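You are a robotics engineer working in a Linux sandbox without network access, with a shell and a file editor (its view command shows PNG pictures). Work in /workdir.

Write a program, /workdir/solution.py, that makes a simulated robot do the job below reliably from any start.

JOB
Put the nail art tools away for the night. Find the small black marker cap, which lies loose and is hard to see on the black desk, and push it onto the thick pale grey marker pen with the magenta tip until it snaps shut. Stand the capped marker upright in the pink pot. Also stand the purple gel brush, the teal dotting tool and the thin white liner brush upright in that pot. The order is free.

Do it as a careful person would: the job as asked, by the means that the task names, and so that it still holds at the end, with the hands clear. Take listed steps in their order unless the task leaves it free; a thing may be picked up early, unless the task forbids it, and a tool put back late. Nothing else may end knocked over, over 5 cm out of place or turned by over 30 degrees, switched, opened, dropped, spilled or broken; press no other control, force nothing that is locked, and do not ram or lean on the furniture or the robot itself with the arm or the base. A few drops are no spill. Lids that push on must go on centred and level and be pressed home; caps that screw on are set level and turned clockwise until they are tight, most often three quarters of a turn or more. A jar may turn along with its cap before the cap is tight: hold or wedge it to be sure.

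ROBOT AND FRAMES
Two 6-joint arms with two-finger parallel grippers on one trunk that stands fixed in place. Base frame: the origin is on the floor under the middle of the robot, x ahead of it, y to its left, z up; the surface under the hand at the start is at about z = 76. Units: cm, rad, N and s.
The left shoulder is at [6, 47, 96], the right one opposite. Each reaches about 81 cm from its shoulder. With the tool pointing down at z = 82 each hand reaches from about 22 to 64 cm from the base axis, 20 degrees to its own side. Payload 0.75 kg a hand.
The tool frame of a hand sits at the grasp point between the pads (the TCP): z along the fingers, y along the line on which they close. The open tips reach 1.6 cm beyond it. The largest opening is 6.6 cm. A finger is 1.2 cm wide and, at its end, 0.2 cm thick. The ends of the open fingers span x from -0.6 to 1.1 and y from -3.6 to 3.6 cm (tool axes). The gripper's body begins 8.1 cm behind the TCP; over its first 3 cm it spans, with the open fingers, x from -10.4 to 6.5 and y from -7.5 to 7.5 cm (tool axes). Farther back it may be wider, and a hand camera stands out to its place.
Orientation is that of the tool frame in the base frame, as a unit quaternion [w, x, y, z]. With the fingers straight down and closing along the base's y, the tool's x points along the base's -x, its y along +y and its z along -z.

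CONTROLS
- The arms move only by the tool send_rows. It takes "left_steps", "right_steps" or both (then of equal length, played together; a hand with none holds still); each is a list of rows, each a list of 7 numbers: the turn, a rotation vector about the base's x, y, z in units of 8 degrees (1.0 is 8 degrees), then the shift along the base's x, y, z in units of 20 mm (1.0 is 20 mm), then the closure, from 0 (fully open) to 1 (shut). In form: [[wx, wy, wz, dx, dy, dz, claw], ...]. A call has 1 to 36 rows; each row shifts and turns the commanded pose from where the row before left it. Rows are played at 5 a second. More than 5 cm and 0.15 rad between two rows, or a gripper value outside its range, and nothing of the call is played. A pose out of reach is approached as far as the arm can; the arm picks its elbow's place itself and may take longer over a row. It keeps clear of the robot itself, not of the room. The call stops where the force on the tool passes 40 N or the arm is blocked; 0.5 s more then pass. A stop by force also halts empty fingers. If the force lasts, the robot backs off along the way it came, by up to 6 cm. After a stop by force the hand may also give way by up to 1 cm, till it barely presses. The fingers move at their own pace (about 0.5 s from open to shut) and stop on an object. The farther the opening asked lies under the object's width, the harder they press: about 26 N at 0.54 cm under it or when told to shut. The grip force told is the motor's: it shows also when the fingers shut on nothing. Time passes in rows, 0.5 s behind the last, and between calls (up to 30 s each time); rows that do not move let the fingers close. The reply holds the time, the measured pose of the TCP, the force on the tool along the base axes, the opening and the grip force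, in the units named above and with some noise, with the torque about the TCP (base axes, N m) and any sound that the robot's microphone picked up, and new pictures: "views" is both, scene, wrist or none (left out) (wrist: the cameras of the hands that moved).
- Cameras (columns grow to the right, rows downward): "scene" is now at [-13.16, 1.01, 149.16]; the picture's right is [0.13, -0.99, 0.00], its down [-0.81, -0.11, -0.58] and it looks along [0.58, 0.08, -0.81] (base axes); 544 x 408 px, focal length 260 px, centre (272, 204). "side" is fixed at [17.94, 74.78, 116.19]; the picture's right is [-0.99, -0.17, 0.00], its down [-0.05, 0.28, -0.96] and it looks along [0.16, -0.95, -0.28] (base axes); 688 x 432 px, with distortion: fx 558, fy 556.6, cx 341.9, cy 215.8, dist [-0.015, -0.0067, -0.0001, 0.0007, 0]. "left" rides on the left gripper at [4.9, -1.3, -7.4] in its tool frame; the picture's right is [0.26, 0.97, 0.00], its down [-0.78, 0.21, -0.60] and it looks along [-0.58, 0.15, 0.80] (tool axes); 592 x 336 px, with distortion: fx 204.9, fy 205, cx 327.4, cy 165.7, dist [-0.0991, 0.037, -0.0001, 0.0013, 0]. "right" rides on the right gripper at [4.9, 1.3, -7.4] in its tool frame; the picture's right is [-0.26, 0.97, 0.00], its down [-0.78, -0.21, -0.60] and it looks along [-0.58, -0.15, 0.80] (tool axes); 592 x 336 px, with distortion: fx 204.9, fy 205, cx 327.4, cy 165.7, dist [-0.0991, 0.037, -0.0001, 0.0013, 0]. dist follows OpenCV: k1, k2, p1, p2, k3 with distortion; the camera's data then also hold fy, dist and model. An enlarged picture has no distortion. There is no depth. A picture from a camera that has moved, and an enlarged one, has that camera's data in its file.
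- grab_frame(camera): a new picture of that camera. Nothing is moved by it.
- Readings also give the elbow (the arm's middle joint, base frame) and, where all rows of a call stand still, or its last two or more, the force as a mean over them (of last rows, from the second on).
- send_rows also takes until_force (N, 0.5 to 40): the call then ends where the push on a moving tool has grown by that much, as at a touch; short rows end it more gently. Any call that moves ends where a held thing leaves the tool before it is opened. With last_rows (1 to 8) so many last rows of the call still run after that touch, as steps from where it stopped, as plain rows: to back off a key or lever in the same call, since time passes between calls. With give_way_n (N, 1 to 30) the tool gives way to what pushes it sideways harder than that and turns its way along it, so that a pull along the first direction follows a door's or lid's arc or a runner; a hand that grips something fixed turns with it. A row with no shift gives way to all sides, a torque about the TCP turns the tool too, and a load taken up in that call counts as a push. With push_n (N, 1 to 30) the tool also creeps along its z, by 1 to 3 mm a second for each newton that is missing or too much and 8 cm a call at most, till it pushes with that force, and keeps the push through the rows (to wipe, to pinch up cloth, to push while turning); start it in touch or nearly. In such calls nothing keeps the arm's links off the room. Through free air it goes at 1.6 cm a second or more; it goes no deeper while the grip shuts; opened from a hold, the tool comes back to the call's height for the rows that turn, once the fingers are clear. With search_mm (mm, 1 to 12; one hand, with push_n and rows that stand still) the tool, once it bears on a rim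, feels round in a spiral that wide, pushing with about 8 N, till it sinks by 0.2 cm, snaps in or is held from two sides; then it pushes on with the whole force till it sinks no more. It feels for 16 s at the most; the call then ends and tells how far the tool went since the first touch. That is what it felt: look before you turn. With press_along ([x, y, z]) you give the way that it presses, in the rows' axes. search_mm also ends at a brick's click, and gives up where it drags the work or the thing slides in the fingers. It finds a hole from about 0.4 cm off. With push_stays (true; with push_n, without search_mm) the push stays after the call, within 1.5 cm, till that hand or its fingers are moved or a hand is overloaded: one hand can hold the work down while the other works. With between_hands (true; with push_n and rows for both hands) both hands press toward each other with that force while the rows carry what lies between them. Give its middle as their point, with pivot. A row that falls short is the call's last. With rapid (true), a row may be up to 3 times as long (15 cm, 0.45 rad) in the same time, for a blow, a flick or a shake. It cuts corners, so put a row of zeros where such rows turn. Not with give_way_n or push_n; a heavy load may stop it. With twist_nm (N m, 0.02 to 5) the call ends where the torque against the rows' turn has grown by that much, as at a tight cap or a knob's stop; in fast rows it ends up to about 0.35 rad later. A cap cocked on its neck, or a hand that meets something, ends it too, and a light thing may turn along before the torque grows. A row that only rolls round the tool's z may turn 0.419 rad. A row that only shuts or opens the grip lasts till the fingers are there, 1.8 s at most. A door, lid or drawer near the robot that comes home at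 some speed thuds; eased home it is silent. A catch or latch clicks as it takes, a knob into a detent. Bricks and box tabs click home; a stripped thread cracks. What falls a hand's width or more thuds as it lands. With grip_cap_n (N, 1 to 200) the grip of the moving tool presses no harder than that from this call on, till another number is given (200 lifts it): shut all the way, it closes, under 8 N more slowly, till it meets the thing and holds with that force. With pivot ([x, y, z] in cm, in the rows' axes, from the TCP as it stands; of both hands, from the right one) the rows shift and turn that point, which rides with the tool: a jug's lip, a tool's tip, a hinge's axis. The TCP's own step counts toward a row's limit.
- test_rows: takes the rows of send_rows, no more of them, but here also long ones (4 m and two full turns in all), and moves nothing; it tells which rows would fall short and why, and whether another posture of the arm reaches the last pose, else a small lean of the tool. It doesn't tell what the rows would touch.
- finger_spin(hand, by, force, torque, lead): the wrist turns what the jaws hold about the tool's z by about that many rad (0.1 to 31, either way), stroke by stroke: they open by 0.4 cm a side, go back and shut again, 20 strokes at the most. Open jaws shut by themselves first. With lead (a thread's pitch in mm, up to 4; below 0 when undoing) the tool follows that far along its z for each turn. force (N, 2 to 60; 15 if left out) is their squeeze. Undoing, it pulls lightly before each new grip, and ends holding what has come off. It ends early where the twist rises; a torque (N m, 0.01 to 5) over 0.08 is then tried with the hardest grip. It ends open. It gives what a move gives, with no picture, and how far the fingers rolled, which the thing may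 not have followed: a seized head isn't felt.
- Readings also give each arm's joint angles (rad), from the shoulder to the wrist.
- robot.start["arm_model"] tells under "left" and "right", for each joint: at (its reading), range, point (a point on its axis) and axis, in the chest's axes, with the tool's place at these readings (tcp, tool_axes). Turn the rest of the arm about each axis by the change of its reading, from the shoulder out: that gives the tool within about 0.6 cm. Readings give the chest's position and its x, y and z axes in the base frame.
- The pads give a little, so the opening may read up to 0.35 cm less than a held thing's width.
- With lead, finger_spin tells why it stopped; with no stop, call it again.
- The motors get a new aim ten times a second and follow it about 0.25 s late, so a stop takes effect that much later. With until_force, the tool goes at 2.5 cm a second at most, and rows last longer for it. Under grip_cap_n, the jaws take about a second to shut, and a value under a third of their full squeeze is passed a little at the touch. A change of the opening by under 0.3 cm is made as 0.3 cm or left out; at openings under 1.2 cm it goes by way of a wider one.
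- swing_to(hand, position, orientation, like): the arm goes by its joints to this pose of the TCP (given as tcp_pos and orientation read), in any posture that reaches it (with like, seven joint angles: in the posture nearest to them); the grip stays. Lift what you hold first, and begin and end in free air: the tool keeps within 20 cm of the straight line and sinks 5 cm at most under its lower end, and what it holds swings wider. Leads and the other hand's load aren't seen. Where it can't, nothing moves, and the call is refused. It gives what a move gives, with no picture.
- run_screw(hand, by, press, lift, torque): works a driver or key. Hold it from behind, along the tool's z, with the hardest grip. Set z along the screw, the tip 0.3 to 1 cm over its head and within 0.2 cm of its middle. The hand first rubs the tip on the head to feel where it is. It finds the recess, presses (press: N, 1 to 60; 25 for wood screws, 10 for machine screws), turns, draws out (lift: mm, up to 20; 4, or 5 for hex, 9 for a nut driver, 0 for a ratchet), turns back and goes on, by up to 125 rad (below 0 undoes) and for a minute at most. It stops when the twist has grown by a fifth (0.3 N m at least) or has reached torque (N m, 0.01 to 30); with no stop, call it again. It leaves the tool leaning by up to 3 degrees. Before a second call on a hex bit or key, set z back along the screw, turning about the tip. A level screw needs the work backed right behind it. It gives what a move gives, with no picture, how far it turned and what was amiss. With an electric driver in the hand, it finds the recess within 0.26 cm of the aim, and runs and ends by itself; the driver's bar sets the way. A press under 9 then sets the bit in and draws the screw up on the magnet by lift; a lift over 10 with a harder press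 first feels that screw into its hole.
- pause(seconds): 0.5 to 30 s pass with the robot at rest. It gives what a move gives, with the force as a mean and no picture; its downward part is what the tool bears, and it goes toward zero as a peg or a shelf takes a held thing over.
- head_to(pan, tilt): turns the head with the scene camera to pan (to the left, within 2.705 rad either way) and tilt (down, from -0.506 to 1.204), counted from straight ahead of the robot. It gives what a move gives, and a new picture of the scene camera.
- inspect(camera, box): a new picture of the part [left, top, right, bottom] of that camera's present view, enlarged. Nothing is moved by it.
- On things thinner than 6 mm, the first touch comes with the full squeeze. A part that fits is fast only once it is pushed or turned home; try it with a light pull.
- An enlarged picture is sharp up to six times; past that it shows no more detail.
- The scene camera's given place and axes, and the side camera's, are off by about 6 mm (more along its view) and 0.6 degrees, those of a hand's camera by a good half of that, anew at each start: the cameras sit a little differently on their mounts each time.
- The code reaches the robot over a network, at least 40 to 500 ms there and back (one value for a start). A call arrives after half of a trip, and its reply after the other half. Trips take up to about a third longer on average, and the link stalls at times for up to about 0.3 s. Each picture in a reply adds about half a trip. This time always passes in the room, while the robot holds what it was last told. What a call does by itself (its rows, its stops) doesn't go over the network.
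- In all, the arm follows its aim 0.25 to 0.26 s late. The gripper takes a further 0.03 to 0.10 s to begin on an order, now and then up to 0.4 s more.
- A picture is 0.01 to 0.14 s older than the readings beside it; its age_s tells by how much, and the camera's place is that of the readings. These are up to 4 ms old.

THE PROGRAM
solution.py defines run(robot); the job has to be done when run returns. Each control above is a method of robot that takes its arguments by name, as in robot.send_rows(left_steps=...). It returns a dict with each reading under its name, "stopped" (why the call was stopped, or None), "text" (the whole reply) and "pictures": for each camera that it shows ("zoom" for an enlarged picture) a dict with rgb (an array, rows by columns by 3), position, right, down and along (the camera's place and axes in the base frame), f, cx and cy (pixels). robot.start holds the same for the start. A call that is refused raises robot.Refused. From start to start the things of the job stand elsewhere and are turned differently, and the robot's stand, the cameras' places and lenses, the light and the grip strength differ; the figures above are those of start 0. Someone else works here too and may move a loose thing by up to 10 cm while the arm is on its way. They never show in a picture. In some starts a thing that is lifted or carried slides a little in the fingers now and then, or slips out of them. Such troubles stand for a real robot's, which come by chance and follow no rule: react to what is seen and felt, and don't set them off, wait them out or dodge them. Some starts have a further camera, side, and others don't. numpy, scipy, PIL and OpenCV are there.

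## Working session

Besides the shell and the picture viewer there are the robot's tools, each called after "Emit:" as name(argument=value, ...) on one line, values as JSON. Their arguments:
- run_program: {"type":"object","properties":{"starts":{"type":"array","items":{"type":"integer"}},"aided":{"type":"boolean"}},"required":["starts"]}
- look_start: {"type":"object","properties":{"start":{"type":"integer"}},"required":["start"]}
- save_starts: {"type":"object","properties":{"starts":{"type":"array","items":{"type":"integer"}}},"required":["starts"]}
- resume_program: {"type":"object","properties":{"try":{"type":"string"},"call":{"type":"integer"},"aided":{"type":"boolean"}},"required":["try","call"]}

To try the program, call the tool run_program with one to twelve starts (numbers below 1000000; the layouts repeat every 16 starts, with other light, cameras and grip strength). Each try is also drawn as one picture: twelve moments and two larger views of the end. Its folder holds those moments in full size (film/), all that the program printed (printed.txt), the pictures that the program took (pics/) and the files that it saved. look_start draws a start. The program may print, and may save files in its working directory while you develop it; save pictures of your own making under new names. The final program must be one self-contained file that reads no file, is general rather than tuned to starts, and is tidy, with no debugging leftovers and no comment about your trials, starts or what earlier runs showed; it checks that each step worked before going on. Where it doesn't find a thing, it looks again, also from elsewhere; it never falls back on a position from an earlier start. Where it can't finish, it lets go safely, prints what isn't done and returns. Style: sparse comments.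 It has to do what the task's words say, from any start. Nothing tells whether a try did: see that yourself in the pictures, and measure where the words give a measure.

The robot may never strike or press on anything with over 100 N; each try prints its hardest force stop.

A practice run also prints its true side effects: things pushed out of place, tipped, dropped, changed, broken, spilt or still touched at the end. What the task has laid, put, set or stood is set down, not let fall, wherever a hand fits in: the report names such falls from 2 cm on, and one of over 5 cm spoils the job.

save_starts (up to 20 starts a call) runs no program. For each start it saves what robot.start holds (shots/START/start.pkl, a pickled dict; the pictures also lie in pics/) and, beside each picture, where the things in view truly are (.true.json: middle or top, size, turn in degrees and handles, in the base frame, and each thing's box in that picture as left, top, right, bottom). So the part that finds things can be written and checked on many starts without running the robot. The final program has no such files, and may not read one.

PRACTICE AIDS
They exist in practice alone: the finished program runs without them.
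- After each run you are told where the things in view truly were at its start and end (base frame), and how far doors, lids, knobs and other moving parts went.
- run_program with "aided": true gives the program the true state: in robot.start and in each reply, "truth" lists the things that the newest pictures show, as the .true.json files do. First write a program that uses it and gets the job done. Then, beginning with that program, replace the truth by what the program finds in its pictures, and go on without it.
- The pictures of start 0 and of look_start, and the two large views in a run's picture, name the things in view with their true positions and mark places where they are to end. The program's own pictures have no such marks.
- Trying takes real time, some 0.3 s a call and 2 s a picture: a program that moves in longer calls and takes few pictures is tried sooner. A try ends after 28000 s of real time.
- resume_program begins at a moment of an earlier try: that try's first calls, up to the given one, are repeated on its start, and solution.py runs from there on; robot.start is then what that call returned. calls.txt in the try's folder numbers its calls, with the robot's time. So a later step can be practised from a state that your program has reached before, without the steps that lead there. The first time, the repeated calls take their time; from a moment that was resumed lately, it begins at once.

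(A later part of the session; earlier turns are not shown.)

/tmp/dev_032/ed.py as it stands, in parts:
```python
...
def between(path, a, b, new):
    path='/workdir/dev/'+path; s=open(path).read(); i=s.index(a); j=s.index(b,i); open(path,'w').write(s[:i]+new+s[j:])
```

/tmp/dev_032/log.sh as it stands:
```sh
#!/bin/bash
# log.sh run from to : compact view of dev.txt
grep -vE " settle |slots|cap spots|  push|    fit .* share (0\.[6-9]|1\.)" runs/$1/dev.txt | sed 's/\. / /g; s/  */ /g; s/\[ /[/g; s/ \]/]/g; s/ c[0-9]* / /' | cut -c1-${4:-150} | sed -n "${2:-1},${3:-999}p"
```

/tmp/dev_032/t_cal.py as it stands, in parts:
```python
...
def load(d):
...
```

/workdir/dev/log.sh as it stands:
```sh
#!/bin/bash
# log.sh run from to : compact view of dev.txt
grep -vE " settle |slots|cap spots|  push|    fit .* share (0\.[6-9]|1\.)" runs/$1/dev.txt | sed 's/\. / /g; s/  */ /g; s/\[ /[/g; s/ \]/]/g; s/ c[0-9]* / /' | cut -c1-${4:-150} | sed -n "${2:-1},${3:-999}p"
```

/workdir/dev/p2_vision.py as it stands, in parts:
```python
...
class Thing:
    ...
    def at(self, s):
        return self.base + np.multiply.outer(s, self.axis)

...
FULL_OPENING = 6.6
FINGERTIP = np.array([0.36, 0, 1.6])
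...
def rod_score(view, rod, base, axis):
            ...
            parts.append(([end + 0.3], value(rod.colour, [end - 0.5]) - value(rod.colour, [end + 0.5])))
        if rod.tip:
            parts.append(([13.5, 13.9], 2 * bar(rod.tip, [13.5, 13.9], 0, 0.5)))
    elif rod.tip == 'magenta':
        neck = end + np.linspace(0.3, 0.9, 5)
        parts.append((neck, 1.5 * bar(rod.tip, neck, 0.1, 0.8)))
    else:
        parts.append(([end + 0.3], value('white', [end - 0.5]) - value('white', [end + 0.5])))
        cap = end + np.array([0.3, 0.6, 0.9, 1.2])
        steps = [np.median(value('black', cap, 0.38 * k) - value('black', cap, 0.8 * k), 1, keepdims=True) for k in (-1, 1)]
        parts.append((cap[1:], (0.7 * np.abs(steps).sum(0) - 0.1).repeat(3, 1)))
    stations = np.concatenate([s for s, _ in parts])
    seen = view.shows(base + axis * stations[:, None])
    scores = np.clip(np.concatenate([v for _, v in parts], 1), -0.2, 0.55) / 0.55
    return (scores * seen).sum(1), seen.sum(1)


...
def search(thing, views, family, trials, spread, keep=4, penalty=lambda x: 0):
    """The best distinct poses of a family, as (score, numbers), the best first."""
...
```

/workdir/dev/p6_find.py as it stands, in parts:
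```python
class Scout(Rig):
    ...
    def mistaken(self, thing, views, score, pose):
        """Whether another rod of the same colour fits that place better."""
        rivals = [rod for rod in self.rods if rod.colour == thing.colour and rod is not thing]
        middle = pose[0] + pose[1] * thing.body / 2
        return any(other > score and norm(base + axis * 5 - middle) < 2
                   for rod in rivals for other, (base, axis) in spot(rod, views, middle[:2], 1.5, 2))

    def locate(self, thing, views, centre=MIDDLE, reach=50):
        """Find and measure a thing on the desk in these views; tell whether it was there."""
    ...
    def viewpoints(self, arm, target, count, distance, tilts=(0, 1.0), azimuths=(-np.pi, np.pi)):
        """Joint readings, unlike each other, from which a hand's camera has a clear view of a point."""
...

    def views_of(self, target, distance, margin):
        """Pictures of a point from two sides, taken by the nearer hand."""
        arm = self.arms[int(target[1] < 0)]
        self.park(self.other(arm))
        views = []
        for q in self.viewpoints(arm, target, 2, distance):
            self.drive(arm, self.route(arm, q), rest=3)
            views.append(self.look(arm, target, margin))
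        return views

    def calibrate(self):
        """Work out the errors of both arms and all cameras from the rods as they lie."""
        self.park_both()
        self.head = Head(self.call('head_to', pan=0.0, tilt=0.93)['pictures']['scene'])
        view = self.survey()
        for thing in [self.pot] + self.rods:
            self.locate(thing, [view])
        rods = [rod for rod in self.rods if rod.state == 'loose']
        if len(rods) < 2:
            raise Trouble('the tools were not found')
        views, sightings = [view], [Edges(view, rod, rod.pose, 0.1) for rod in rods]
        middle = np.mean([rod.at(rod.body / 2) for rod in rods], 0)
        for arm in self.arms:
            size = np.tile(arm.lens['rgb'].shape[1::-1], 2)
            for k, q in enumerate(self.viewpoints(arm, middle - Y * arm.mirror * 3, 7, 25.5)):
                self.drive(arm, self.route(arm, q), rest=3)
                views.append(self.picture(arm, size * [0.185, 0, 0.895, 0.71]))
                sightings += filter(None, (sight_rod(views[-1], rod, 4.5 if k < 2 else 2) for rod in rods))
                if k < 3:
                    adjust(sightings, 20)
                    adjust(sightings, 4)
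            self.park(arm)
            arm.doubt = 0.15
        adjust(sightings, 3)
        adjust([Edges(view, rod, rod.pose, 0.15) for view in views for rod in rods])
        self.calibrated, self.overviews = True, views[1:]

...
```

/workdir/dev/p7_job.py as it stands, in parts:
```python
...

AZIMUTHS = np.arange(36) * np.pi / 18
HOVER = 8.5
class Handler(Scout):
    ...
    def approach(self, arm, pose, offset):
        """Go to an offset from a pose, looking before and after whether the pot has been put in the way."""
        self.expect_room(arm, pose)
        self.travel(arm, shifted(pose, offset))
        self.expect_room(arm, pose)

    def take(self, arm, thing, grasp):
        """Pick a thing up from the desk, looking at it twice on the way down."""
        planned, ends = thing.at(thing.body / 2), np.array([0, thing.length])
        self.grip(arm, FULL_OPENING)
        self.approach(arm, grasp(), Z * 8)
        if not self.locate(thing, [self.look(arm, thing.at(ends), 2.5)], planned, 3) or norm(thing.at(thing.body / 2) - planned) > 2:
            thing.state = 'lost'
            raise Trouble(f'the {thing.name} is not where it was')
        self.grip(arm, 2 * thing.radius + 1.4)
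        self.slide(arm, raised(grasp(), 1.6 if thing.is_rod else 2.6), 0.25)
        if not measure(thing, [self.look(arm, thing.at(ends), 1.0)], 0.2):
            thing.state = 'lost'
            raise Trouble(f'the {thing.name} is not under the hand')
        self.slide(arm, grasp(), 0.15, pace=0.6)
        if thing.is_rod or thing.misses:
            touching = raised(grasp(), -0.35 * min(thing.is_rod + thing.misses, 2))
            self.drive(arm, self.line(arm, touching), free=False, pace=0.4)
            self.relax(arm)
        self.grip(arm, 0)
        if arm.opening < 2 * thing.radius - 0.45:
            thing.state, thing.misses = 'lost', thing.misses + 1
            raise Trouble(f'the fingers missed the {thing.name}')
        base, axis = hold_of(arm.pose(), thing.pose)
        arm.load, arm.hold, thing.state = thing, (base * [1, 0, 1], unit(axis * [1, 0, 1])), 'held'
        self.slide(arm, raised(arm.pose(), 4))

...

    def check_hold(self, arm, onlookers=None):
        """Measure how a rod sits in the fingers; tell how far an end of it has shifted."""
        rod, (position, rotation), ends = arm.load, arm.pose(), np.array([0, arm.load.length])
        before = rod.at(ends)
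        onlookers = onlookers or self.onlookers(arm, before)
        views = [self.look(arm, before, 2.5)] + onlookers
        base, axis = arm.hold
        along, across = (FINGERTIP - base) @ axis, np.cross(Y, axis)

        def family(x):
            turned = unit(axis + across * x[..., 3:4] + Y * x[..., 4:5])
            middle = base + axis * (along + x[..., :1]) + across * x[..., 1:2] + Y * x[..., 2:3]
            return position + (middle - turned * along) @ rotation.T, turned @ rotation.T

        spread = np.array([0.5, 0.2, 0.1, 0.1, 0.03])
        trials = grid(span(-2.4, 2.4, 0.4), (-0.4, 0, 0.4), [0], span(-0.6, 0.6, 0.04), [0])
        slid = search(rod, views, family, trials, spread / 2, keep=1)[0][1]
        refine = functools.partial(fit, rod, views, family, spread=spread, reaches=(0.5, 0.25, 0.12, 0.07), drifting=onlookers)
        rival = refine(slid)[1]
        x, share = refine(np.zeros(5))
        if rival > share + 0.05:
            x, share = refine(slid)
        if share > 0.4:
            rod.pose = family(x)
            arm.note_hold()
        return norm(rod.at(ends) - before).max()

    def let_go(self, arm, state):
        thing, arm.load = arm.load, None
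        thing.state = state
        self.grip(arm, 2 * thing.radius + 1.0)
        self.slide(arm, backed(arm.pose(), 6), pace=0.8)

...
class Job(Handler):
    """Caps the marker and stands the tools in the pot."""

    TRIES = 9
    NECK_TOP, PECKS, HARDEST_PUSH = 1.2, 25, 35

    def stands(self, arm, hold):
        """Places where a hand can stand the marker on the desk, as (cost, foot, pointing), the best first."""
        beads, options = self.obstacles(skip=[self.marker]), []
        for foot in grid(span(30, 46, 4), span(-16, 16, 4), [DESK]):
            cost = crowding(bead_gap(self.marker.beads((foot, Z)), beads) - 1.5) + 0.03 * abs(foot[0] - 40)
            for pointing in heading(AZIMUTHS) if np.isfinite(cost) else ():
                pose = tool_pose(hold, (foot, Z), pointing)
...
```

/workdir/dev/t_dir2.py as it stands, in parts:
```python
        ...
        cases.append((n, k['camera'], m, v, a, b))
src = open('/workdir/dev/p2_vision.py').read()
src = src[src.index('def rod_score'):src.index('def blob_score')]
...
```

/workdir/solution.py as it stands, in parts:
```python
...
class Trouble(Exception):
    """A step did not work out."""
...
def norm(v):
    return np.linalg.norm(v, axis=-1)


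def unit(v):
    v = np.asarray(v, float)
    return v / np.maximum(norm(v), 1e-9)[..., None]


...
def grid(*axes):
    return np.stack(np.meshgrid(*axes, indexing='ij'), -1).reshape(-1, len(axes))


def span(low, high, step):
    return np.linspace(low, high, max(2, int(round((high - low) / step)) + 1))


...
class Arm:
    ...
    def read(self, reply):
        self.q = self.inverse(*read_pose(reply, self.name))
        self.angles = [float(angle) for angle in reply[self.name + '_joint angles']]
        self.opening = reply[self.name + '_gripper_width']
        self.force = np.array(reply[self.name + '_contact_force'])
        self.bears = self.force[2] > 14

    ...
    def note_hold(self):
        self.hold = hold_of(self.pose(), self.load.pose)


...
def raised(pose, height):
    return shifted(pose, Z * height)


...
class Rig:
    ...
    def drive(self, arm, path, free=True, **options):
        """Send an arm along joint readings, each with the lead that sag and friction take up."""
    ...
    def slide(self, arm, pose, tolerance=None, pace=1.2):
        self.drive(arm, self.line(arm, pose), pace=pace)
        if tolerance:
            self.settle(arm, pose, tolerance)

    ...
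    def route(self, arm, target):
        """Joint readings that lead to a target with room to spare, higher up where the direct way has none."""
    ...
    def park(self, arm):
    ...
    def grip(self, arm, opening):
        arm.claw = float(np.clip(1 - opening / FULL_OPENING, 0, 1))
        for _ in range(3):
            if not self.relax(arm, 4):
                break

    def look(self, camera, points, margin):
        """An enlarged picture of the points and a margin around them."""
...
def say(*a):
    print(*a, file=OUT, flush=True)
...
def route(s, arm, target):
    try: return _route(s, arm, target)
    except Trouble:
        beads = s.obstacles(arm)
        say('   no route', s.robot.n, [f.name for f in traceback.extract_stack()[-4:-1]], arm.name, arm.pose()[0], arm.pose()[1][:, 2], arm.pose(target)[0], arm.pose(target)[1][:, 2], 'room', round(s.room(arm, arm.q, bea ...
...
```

```bash
cd /workdir && python3 - <<'EOF'
import sys; sys.path.insert(0,'dev'); from ed import *
sub('p2_vision.py', "cap = end + np.array([0.3, 0.6, 0.9, 1.2])", "cap = end + np.array([0.6, 0.9, 1.2, 1.5])")
sub('p2_vision.py', "cap, 0.38 * k)", "cap, 0.3 * k)")
sub('p2_vision.py', "0.7 * np.abs(steps).sum(0) - 0.1", "0.5 * np.abs(steps).sum(0) - 0.1")
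sub('p6_find.py', "if rod.colour == thing.colour and rod is not thing]", "if rod.colour == thing.colour and rod is not thing and rod.state in ('loose', 'lost')]")
between('p6_find.py', "    def views_of(self", "    def calibrate(self", '''    def views_from(self, arm, target, distance, margin, *sides):
        """Pictures of a point from two sides, taken by one hand."""
        views = []
        for q in self.viewpoints(arm, target, 2, distance, *sides):
            self.drive(arm, self.route(arm, q), rest=3)
            views.append(self.look(arm, target, margin))
        return views

    def views_of(self, target, distance, margin):
        arm = self.arms[int(target[1] < 0)]
        self.park(self.other(arm))
        return self.views_from(arm, target, distance, margin)

''')
sub('p7_job.py', '''AZIMUTHS = np.arange(36)''', '''def fit_hold(arm, view, onlookers):
    """Where a held rod is, from that hand's view and those of onlookers: (share of its edges that agree, pose).

    It may have slid along the pads and swung between them.
    """
    rod, views, (position, rotation), (base, axis) = arm.load, [view] + onlookers, arm.pose(), arm.hold
    along, across = (FINGERTIP - base) @ axis, np.cross(Y, axis)

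    def family(x):
        turned = unit(axis + across * x[..., 3:4] + Y * x[..., 4:5])
        middle = base + axis * (along + x[..., :1]) + across * x[..., 1:2] + Y * x[..., 2:3]
        return position + (middle - turned * along) @ rotation.T, turned @ rotation.T

    spread = np.array([0.5, 0.2, 0.1, 0.1, 0.03])
    trials = grid(span(-2.4, 2.4, 0.4), (-0.4, 0, 0.4), [0], span(-0.6, 0.6, 0.04), [0])
    slid = search(rod, views, family, trials, spread / 2, keep=1)[0][1]
    refine = functools.partial(fit, rod, views, family, spread=spread, reaches=(0.5, 0.25, 0.12, 0.07), drifting=onlookers)
    rival = refine(slid)[1]
    x, share = refine(np.zeros(5))
    if rival > share + 0.05:
        x, share = refine(slid)
    return share, family(x)


AZIMUTHS = np.arange(36)''')
between('p7_job.py', "    def check_hold(self", "    def let_go(self", '''    def check_hold(self, arm, onlookers=None):
        """Measure how a rod sits in the fingers, from more sides if in doubt; tell how far an end has shifted (inf if unsure)."""
        rod, other, ends = arm.load, self.other(arm), np.array([0, arm.load.length])
        before = rod.at(ends)
        onlookers = onlookers or self.onlookers(arm, before)
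        view = self.look(arm, before, 2.5)
        share, pose = fit_hold(arm, view, onlookers)
        if share < 0.68 and not other.load:
            more = self.views_from(other, rod.at(4), 24, 9, (0.7, 1.3), sorted(other.mirror * np.array([0.4, 2.4])))
            self.park(other)
            share, pose = fit_hold(arm, view, onlookers + more)
        if share < 0.45:
            return np.inf
        rod.pose = pose
        arm.note_hold()
        return norm(rod.at(ends) - before).max()

''')
sub('p7_job.py', "1.2, 25, 35", "1.2, 14, 35")
between('p7_job.py', "        planned, ends = thing.at(thing.body / 2)", "        self.grip(arm, 2 * thing.radius + 1.4)\n        self.slide(arm, raised(grasp(), 1.6", '''        ends = np.array([0, thing.length])
        planned = thing.at(ends)
        self.grip(arm, FULL_OPENING)
        self.approach(arm, grasp(), Z * 8)
        if not self.locate(thing, [self.look(arm, planned, 2.5)], thing.at(thing.body / 2), 3):
            thing.state = 'lost'
        if thing.state == 'lost' or norm(thing.at(ends) - planned).max() > 2:
            raise Trouble(f'the {thing.name} is not where it was')
''')
EOF
cat > dev/doubt.py <<'EOF'

# ================= development only: pretend doubt about the hold
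import random
_fit_hold = fit_hold
def fit_hold(arm, view, onlookers):
    share, pose = _fit_hold(arm, view, onlookers)
    say(f'   fit_hold {len(onlookers)} share {share:.2f} base {pose[0]} axis {pose[1]}')
    return (min(share, 0.6) if len(onlookers) == 2 and random.random() < 0.6 else share), pose
EOF
./build.sh state debug doubt; cat build.sh; python3 -c "import ast;ast.parse(open('solution.py').read())"
```

```text
1934 solution.py
#!/bin/bash
cd /workdir; cat dev/p[0-9]_*.py > solution.py
for x in "$@"; do cat dev/$x.py >> solution.py; done
python3 -m py_compile solution.py && wc -l solution.py
```

Emit:
run_program(starts=[92,93,94,95], aided=true)

```text
start 92: the program ran to its end; ended at 546 s after 304 calls; force stops 0; side effects: none; picture: runs/034_start92/film.png
truly, at the start (base frame, cm): marker pen middle [39.1, -5.0, 76.6], turned -90.0 degrees; brush pot middle [53.3, -2.7, 79.8], turned -164.0 degrees; gel brush middle [30.9, 3.0, 76.4], turned -90.0 degrees; dotting tool middle [30.7, -19.0, 76.4], turned -90.0 degrees; liner brush middle [45.7, 7.0, 76.4], turned -90.0 degrees; marker cap middle [45.0, -18.0, 77.1], turned -90.0 degrees; gel polish box lid middle [61.4, -35.8, 77.9], turned to -0.0 degrees (shut 0.0, open 150.0); gel polish box middle [61.6, -35.7, 76.9], turned -72.0 degrees; mixing cup middle [67.9, -33.9, 76.8], turned -90.0 degrees; nail buffer middle [70.8, -35.2, 77.9], turned -87.0 degrees; nail buffer middle [70.4, -35.1, 76.6], turned -86.0 degrees; jar lid middle [72.0, -15.0, 78.1], turned -90.0 degrees; gel polish bottle middle [54.5, -57.7, 78.0], turned -46.0 degrees; nail tip case lid middle [71.9, -8.0, 77.9], turned to -0.0 degrees (shut 0.0, open 115.0); false nail tip middle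 [72.4, -10.6, 76.4], turned 10.0 degrees; ten second key middle [75.0, -46.2, 85.1], slid to -0.0 (shut 0.0, open 0.2)
truly, at the end (base frame, cm): marker pen middle [55.2, -3.5, 82.3], turned 82.0 degrees; brush pot middle [53.3, -2.7, 79.8], turned -164.0 degrees; gel brush middle [53.1, -0.3, 83.3], turned -12.0 degrees; dotting tool middle [54.0, -5.0, 83.5], turned -10.0 degrees; liner brush middle [51.5, -4.5, 83.5], turned -22.0 degrees; gel polish box lid middle [61.4, -35.8, 77.9], turned to -0.0 degrees (shut 0.0, open 150.0); gel polish box middle [61.6, -35.7, 76.9], turned -72.0 degrees; marker cap middle [56.3, -3.7, 87.5], turned 86.0 degrees; gel polish bottle middle [54.5, -57.7, 78.0], turned -46.0 degrees; mixing cup middle [67.9, -33.9, 76.8], turned -90.0 degrees; swatch stick middle [57.0, -57.9, 76.2], turned -64.0 degrees
truly, parts that move: gel polish box lid turns from 0 (shut) to 150 (open) degrees: -0 at the start, -0 to -0 on the way, -0 at the end; nail tip case lid turns from 0 (shut) to 115 (open) degrees: -0 at the start, -0 to -0 on the way, -0 at the end; ten second key slides from 0 (shut) to 2 (open) mm: -0 at the start, -0 to -0 on the way, -0 at the end
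The liner brush was let go inside the pot, but is hidden there.
The marker is capped and all four tools stand in the pot.

start 93: the program ran to its end; ended at 681 s after 362 calls; force stops 0; side effects: none; picture: runs/034_start93/film.png
truly, at the start (base frame, cm): marker pen middle [39.1, 10.0, 76.6], turned -90.0 degrees; brush pot middle [51.5, 1.5, 79.8], turned -116.0 degrees; gel brush middle [30.9, 18.0, 76.4], turned -90.0 degrees; dotting tool middle [30.7, -4.0, 76.4], turned -90.0 degrees; liner brush middle [45.7, 22.0, 76.4], turned -90.0 degrees; marker cap middle [45.0, -3.0, 77.1], turned -90.0 degrees; gel polish box lid middle [61.4, -20.8, 77.9], turned to -0.0 degrees (shut 0.0, open 150.0); gel polish box middle [61.6, -20.7, 76.9], turned -72.0 degrees; mixing cup middle [67.9, -18.9, 76.8], turned -90.0 degrees; jar lid middle [72.0, 0.0, 78.1], turned -90.0 degrees
truly, at the end (base frame, cm): marker pen middle [54.5, -6.4, 82.3], turned 17.0 degrees; brush pot middle [52.4, -6.1, 79.8], turned -115.0 degrees; gel brush middle [52.6, -3.7, 83.3], turned -11.0 degrees; dotting tool middle [52.8, -8.6, 83.4], turned 4.0 degrees; liner brush middle [50.2, -7.2, 83.5], turned -17.0 degrees; gel polish bottle middle [54.5, -42.7, 78.0], turned -46.0 degrees; swatch stick middle [57.0, -42.9, 76.2], turned -64.0 degrees; marker cap middle [55.5, -6.7, 87.6], turned -1.0 degrees; brush cap middle [56.6, -48.6, 76.8], turned 16.0 degrees; gel polish box lid middle [61.4, -20.8, 77.9], turned to -0.0 degrees (shut 0.0, open 150.0); gel polish box middle [61.6, -20.7, 76.9], turned -72.0 degrees
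truly, parts that move: gel polish box lid turns from 0 (shut) to 150 (open) degrees: -0 at the start, -0 to -0 on the way, -0 at the end; nail tip case lid turns from 0 (shut) to 115 (open) degrees: -0 at the start, -0 to -0 on the way, -0 at the end; ten second key slides from 0 (shut) to 2 (open) mm: -0 at the start, -0 to -0 on the way, -0 at the end; thirty second key slides from 0 (shut) to 2 (open) mm: -0 at the start, -0 to -0 on the way, -0 at the end; sixty second key slides from 0 (shut) to 2 (open) mm: -0 at the start, -0 to -0 on the way, -0 at the end; low heat key slides from 0 (shut) to 2 (open) mm: -0 at the start, -0 to -0 on the way, -0 at the end
Setback: the pot has been moved.
Setback: the liner brush slipped out.
The marker is capped and all four tools stand in the pot.

start 94: the program ran to its end; ended at 556 s after 295 calls; force stops 0; side effects: none; picture: runs/034_start94/film.png
truly, at the start (base frame, cm): marker pen middle [39.1, -5.0, 76.6], turned -90.0 degrees; brush pot middle [50.6, -7.6, 79.8], turned 98.0 degrees; gel brush middle [30.9, 3.0, 76.4], turned -90.0 degrees; dotting tool middle [30.7, -19.0, 76.4], turned -90.0 degrees; liner brush middle [45.7, 7.0, 76.4], turned -90.0 degrees; marker cap middle [45.0, -18.0, 77.1], turned -90.0 degrees
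truly, at the end (base frame, cm): marker pen middle [52.1, -8.9, 82.3], turned 68.0 degrees; brush pot middle [50.6, -7.6, 79.8], turned 98.0 degrees; gel brush middle [50.2, -5.2, 83.3], turned -12.0 degrees; dotting tool middle [50.2, -10.0, 83.5], turned -4.0 degrees; liner brush middle [48.2, -8.2, 83.5], turned -28.0 degrees; marker cap middle [53.0, -9.8, 87.5], turned -45.0 degrees; gel polish box lid middle [61.4, -35.8, 77.9], turned to -0.0 degrees (shut 0.0, open 150.0); gel polish box middle [61.6, -35.7, 76.9], turned -72.0 degrees; gel polish bottle middle [54.5, -57.7, 78.0], turned -46.0 degrees; swatch stick middle [57.0, -57.9, 76.2], turned -64.0 degrees; mixing cup middle [67.9, -33.9, 76.8], turned -90.0 degrees
truly, parts that move: gel polish box lid turns from 0 (shut) to 150 (open) degrees: -0 at the start, -0 to -0 on the way, -0 at the end; nail tip case lid turns from 0 (shut) to 115 (open) degrees: -0 at the start, -0 to -0 on the way, -0 at the end
The marker is capped and all four tools stand in the pot.

start 95: the program ran to its end; ended at 683 s after 318 calls; force stops 0; side effects: none; picture: runs/034_start95/film.png
truly, at the start (base frame, cm): marker pen middle [39.1, 5.0, 76.6], turned -90.0 degrees; brush pot middle [50.8, 1.5, 79.8], turned 176.0 degrees; gel brush middle [30.9, 13.0, 76.4], turned -90.0 degrees; dotting tool middle [30.7, -9.0, 76.4], turned -90.0 degrees; liner brush middle [45.7, 17.0, 76.4], turned -90.0 degrees; marker cap middle [45.0, -8.0, 77.1], turned -90.0 degrees; gel polish box lid middle [61.4, -25.8, 77.9], turned to -0.0 degrees (shut 0.0, open 150.0); gel polish box middle [61.6, -25.7, 76.9], turned -72.0 degrees
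truly, at the end (base frame, cm): marker pen middle [52.8, 1.5, 82.3], turned 106.0 degrees; brush pot middle [50.8, 1.5, 79.8], turned 176.0 degrees; gel brush middle [51.5, -0.9, 83.4], turned -14.0 degrees; dotting tool middle [52.1, 3.6, 83.5], turned -14.0 degrees; liner brush middle [48.3, 1.8, 83.5], turned -69.0 degrees; gel polish bottle middle [54.5, -47.7, 78.0], turned -46.0 degrees; gel polish box lid middle [61.4, -25.8, 77.9], turned to -0.0 degrees (shut 0.0, open 150.0); swatch stick middle [57.0, -47.9, 76.2], turned -64.0 degrees; gel polish box middle [61.6, -25.7, 76.9], turned -72.0 degrees; marker cap middle [53.9, 1.5, 87.6], turned 13.0 degrees; brush cap middle [56.6, -53.6, 76.8], turned 16.0 degrees
truly, parts that move: gel polish box lid turns from 0 (shut) to 150 (open) degrees: -0 at the start, -0 to -0 on the way, -0 at the end; nail tip case lid turns from 0 (shut) to 115 (open) degrees: -0 at the start, -0 to -0 on the way, -0 at the end
Setback: the marker is not under the hand.
The liner brush was let go inside the pot, but is hidden there.
The marker is capped and all four tools stand in the pot.
```

```bash
cd /workdir; for s in 92 93 94 95; do echo == $s; grep -E "fit_hold|check_hold|STOP|TROUBLE|no route" runs/034_start$s/dev.txt | sed 's/\. / /g; s/  */ /g; s/\[ /[/g; s/ \]/]/g; s/ c[0-9]* / /; s/ hold \[.*//' | cut -c1-150; done
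```

```text
== 92
 fit_hold 2 share 0.89 base [37.95 -4.07 78.95] axis [0.01 0 1]
 fit_hold 4 share 0.86 base [37.95 -4.08 78.65] axis [0 0.01 1]
[65-74] t168 check_hold 0.31 marker [37.98 -4.04 84.54] ax [0 0.01 1] d [-0.02 0.06 0.14] tilt 0
 fit_hold 2 share 0.86 base [38.06 -3.96 75.95] axis [-0.01 0 1]
 fit_hold 4 share 0.86 base [38.08 -3.96 75.95] axis [-0.01 0 1]
[83-92] t200 check_hold 0.24 marker [38.03 -3.94 81.85] ax [-0.01 0 1] d [-0.07 0.16 -0.05] tilt 1
 fit_hold 2 share 0.80 base [53.41 -3.01 85.27] axis [0.17 -0.06 0.98]
[154-155] t292 check_hold 0.14 marker [54.44 -3.35 91.32] ax [0.17 -0.06 0.98] d [0.04 0.15 0.12] tilt 10
 fit_hold 2 share 0.95 base [53.13 -2.18 85.31] axis [0.11 0.18 0.98]
 fit_hold 4 share 0.97 base [53.11 -2.15 85.34] axis [0.11 0.18 0.98]
[195-201] t369 check_hold 0.19 gel brush [53.87 -0.87 92.28] ax [0.11 0.18 0.98] d [-0.03 0.23 -0.32] tilt 12
 fit_hold 2 share 0.93 base [53.33 -3.08 85.23] axis [0.03 -0.2 0.98]
 fit_hold 4 share 0.96 base [53.29 -3.06 85.3] axis [0.03 -0.2 0.98]
[240-247] t448 check_hold 0.16 dotting tool [53.5 -4.53 92.4] ax [0.03 -0.2 0.98] d [-0 0.07 -0.4] tilt 12
 fit_hold 2 share 0.95 base [52.55 -3.15 84.84] axis [-0.14 -0.14 0.98]
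[283-284] t506 check_hold 0.22 liner brush [51.49 -4.21 91.99] ax [-0.14 -0.14 0.98] d [-0.11 0.09 -0.11] tilt 12
== 93
 fit_hold 2 share 0.89 base [38.3 3.92 79.07] axis [0 -0.01 1]
[63-66] t162 check_hold 0.26 marker [38.32 3.86 84.97] ax [0 -0.01 1] d [0.02 0.06 -0.23] tilt 1
 fit_hold 2 share 0.87 base [38 4.1 76] axis [-0 -0 1.]
 fit_hold 4 share 0.91 base [38.04 4.1 76.01] axis [-0.01 -0 1]
[68-76] t182 check_hold 0.14 marker [38 4.08 81.91] ax [-0.01 -0 1] d [-0 0.18 -0.09] tilt 1
[76-87] take TROUBLE the pot has been moved
 fit_hold 2 share 0.93 base [34.46 25.36 99.03] axis [-0.41 0.89 0.18]
 fit_hold 4 share 0.77 base [34.21 25.48 99.47] axis [-0.4 0.9 0.17]
[87-96] t226 check_hold 0.17 marker [31.85 30.79 100.49] ax [-0.4 0.9 0.17] d [0.15 0.09 0.09] tilt 81
 fit_hold 2 share 0.81 base [33.95 11.95 78.9] axis [0.01 -0.01 1]
 fit_hold 4 share 0.86 base [33.9 11.89 78.8] axis [0.01 -0.01 1]
[125-133] t297 check_hold 0.39 marker [33.93 11.83 84.7] ax [0.01 -0.01 1] d [0.23 -0.07 -0.1] tilt 1
 fit_hold 2 share 0.80 base [33.66 11.96 75.83] axis [0.01 0.01 1]
 fit_hold 4 share 0.88 base [33.64 11.98 75.85] axis [0.01 0.01 1]
[135-143] t320 check_hold 0.30 marker [33.71 12.02 81.75] ax [0.01 0.01 1] d [0.01 0.12 -0.15] tilt 1
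 fit_hold 2 share 0.88 base [53.06 -5.25 85.67] axis [0.18 -0.02 0.98]
 fit_hold 4 share 0.91 base [53.15 -5.13 85.84] axis [0.18 -0.01 0.98]
[190-196] t404 check_hold 0.52 marker [54.23 -5.19 91.9] ax [0.18 -0.01 0.98] d [0.13 0.31 -0.2] tilt 10
 fit_hold 2 share 0.94 base [52.77 -4.63 85.1] axis [0.1 0.17 0.98]
[234-235] t463 check_hold 0.22 gel brush [53.46 -3.43 92.06] ax [0.1 0.17 0.98] d [-0.04 0.27 -0.04] tilt 12
 fit_hold 2 share 0.93 base [52.32 -6.5 85.35] axis [0.03 -0.18 0.98]
 fit_hold 4 share 0.92 base [52.05 -6.45 85.56] axis [0.03 -0.17 0.98]
[274-282] t554 check_hold 0.36 dotting tool [52.26 -7.7 92.7] ax [0.03 -0.17 0.98] d [-0.04 0.3 -0.3] tilt 12
 STOP 317 stopped in row 7 (left hand): the held thing left the tool; the commanded pose is now the measured one
[301-317] take TROUBLE the liner brush slipped out
 fit_hold 2 share 0.86 base [51.6 -6.02 84.92] axis [-0.14 -0.12 0.98]
 fit_hold 4 share 0.74 base [51.64 -6.02 84.9] axis [-0.14 -0.12 0.98]
[344-350] t661 check_hold 0.23 liner brush [50.61 -6.91 92.07] ax [-0.14 -0.12 0.98] d [-0.09 0.19 -0.03] tilt 11
== 94
 fit_hold 2 share 0.84 base [38.01 -4.12 78.9] axis [-0 -0 1.]
 fit_hold 4 share 0.82 base [37.99 -4.08 78.75] axis [-0 -0 1.]
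[67-76] t190 check_hold 0.26 marker [37.98 -4.09 84.65] ax [-0 -0 1.] d [0.08 0.11 0.15] tilt 1
 fit_hold 2 share 0.84 base [37.88 -4.03 75.86] axis [0 0 1.]
[82-85] t199 check_hold 0.42 marker [37.9 -4.03 81.76] ax [0 0 1.] d [-0.1 0.17 -0.14] tilt 0
 fit_hold 2 share 0.82 base [38.12 -3.96 75.86] axis [-0.01 0 1]
[90-93] t209 check_hold 0.10 marker [38.07 -3.94 81.76] ax [-0.01 0 1] d [-0.03 0.26 -0.14] tilt 0
 fit_hold 2 share 0.82 base [50.57 -7.54 85.02] axis [0.15 -0.12 0.98]
[149-150] t298 check_hold 0.35 marker [51.51 -8.27 91.05] ax [0.15 -0.12 0.98] d [-0.09 0.43 0.25] tilt 11
 fit_hold 2 share 0.93 base [50.71 -6.66 85.33] axis [0.11 0.18 0.98]
[192-193] t369 check_hold 0.14 gel brush [51.49 -5.4 92.27] ax [0.11 0.18 0.98] d [-0.11 0.4 -0.03] tilt 12
 fit_hold 2 share 0.93 base [50.35 -7.53 85.25] axis [-0.05 -0.2 0.98]
 fit_hold 4 share 0.92 base [50.31 -7.51 85.28] axis [-0.05 -0.2 0.98]
[232-238] t452 check_hold 0.14 dotting tool [49.95 -8.99 92.37] ax [-0.05 -0.2 0.98] d [0.05 0.31 -0.33] tilt 12
 fit_hold 2 share 0.88 base [49.64 -7.27 84.81] axis [-0.18 -0.06 0.98]
 fit_hold 4 share 0.87 base [49.54 -7.09 85] axis [-0.18 -0.07 0.98]
[276-282] t533 check_hold 0.19 liner brush [48.21 -7.58 92.16] ax [-0.18 -0.07 0.98] d [-0.09 0.42 -0.24] tilt 11
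== 95
[47-56] take TROUBLE the marker is not under the hand
 fit_hold 2 share 0.83 base [38.44 -0.48 79.35] axis [-0.02 0.02 1]
 fit_hold 4 share 0.83 base [38.38 -0.31 79.15] axis [-0.01 0.01 1]
[79-89] t233 check_hold 0.23 marker [38.31 -0.25 85.05] ax [-0.01 0.01 1] d [-0.19 0.05 0.15] tilt 0
 fit_hold 2 share 0.83 base [38.06 -0.04 75.87] axis [0 0 1.]
[97-100] t245 check_hold 0.32 marker [38.08 -0.03 81.77] ax [0 0 1.] d [-0.12 0.07 -0.13] tilt 0
 fit_hold 2 share 0.84 base [50.84 1.29 85.95] axis [0.18 0.01 0.98]
 fit_hold 4 share 0.77 base [50.75 1.32 86.23] axis [0.18 0.02 0.98]
[162-170] t380 check_hold 0.57 marker [51.84 1.43 92.28] ax [0.18 0.02 0.98] d [-0.26 0.23 -0.12] tilt 10
 fit_hold 2 share 0.93 base [50.54 1.06 85.36] axis [0.04 -0.2 0.98]
 fit_hold 4 share 0.94 base [50.38 1.12 85.54] axis [0.04 -0.2 0.98]
[208-216] t477 check_hold 0.47 gel brush [50.63 -0.31 92.49] ax [0.04 -0.2 0.98] d [-0.37 0.29 -0.51] tilt 11
 fit_hold 2 share 0.94 base [50.77 2.14 85.55] axis [0.1 0.18 0.98]
 fit_hold 4 share 0.97 base [50.73 2.19 85.63] axis [0.1 0.18 0.98]
[252-258] t563 check_hold 0.33 dotting tool [51.42 3.51 92.72] ax [0.1 0.18 0.98] d [-0.18 0.21 -0.28] tilt 12
 fit_hold 2 share 0.87 base [49.84 1.66 84.79] axis [-0.19 -0 0.98]
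[294-295] t625 check_hold 0.23 liner brush [48.45 1.65 91.96] ax [-0.19 -0 0.98] d [-0.15 0.15 -0.04] tilt 11
```

```bash
cd /workdir && dev/log.sh 034_start95 8 26 170; ls runs/034_start95 | grep -E "fit_05[0-9]"; ./build.sh state debug
```

```text
right [-0.01 -0.42 0.37 0.17 -1.43 -0.05] [-0.53 0.27 0.11] [-0.18 -0.18 0.1]
marker [38.81 5.14 76.58] ax [-1 -0 0.] d [-0.29 0.14 -0.02] tilt 90
gel brush [30.7 13.1 76.4] ax [-1 0 0.] d [-0.2 0.1 0] tilt 90
dotting tool [30.56 -8.78 76.4] ax [-1 0 0.] d [-0.14 0.22 0] tilt 90
liner brush [45.35 17.08 76.4] ax [-1 0.01 0] d [-0.35 0.08 0] tilt 90
[37-37] t118 locate True [0.96 0.96] pot [50.34 1.64 79.75] ax [0 0 1.] d [-0.46 0.14 -0.05] tilt 0
[45-45] t136 locate True [0.67 0.51] cap [44.79 -7.8 77.1] ax [0 0 1.] d [-0.21 0.2 0] tilt 0
[37-45] t136 find_cap cap [44.79 -7.8 77.1] ax [0 0 1.] d [-0.21 0.2 0] tilt 0
[47-47] t140 locate True [0.96 0.96] pot [50.34 1.65 79.75] ax [0 0 1.] d [-0.46 0.15 -0.05] tilt 0
[47-47] t140 plan_capping 70 cost 4.3 left foot [38 0 76.] point [-0.17 -0.98 0] pick [1.4 0.4]
[53-53] t154 locate True [0.91 0.66] marker [38.89 5.11 76.58] ax [-1 -0 0.] d [-0.21 0.11 -0.02] tilt 90
 fit marker share 0.00 x [0 0 0.]
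[47-56] take TROUBLE the marker is not under the hand
[60-60] t169 locate True [0.96 0.96] pot [50.34 1.64 79.75] ax [0 0 1.] d [-0.46 0.14 -0.05] tilt 0
[60-60] t169 locate True [0.66 0.62] marker [44.63 10.49 76.58] ax [-1 -0.01 0] d [-0.37 0.09 -0.02] tilt 90
[61-61] t169 locate True [0.96 0.94] pot [50.34 1.63 79.75] ax [0 0 1.] d [-0.46 0.13 -0.05] tilt 0
[61-61] t169 plan_capping 70 cost 4.4 left foot [38 0 76.] point [-0.17 -0.98 0] pick [1.4 0.4]
[67-67] t183 locate True [0.91 0.65] marker [44.81 10.48 76.58] ax [-1 -0.01 0] d [-0.19 0.08 -0.02] tilt 90
[74-75] t197 grip left 0 -> 1.1
fit_053_012_mar_left.jpg
fit_056_013_mar_left.jpg
1926 solution.py
```

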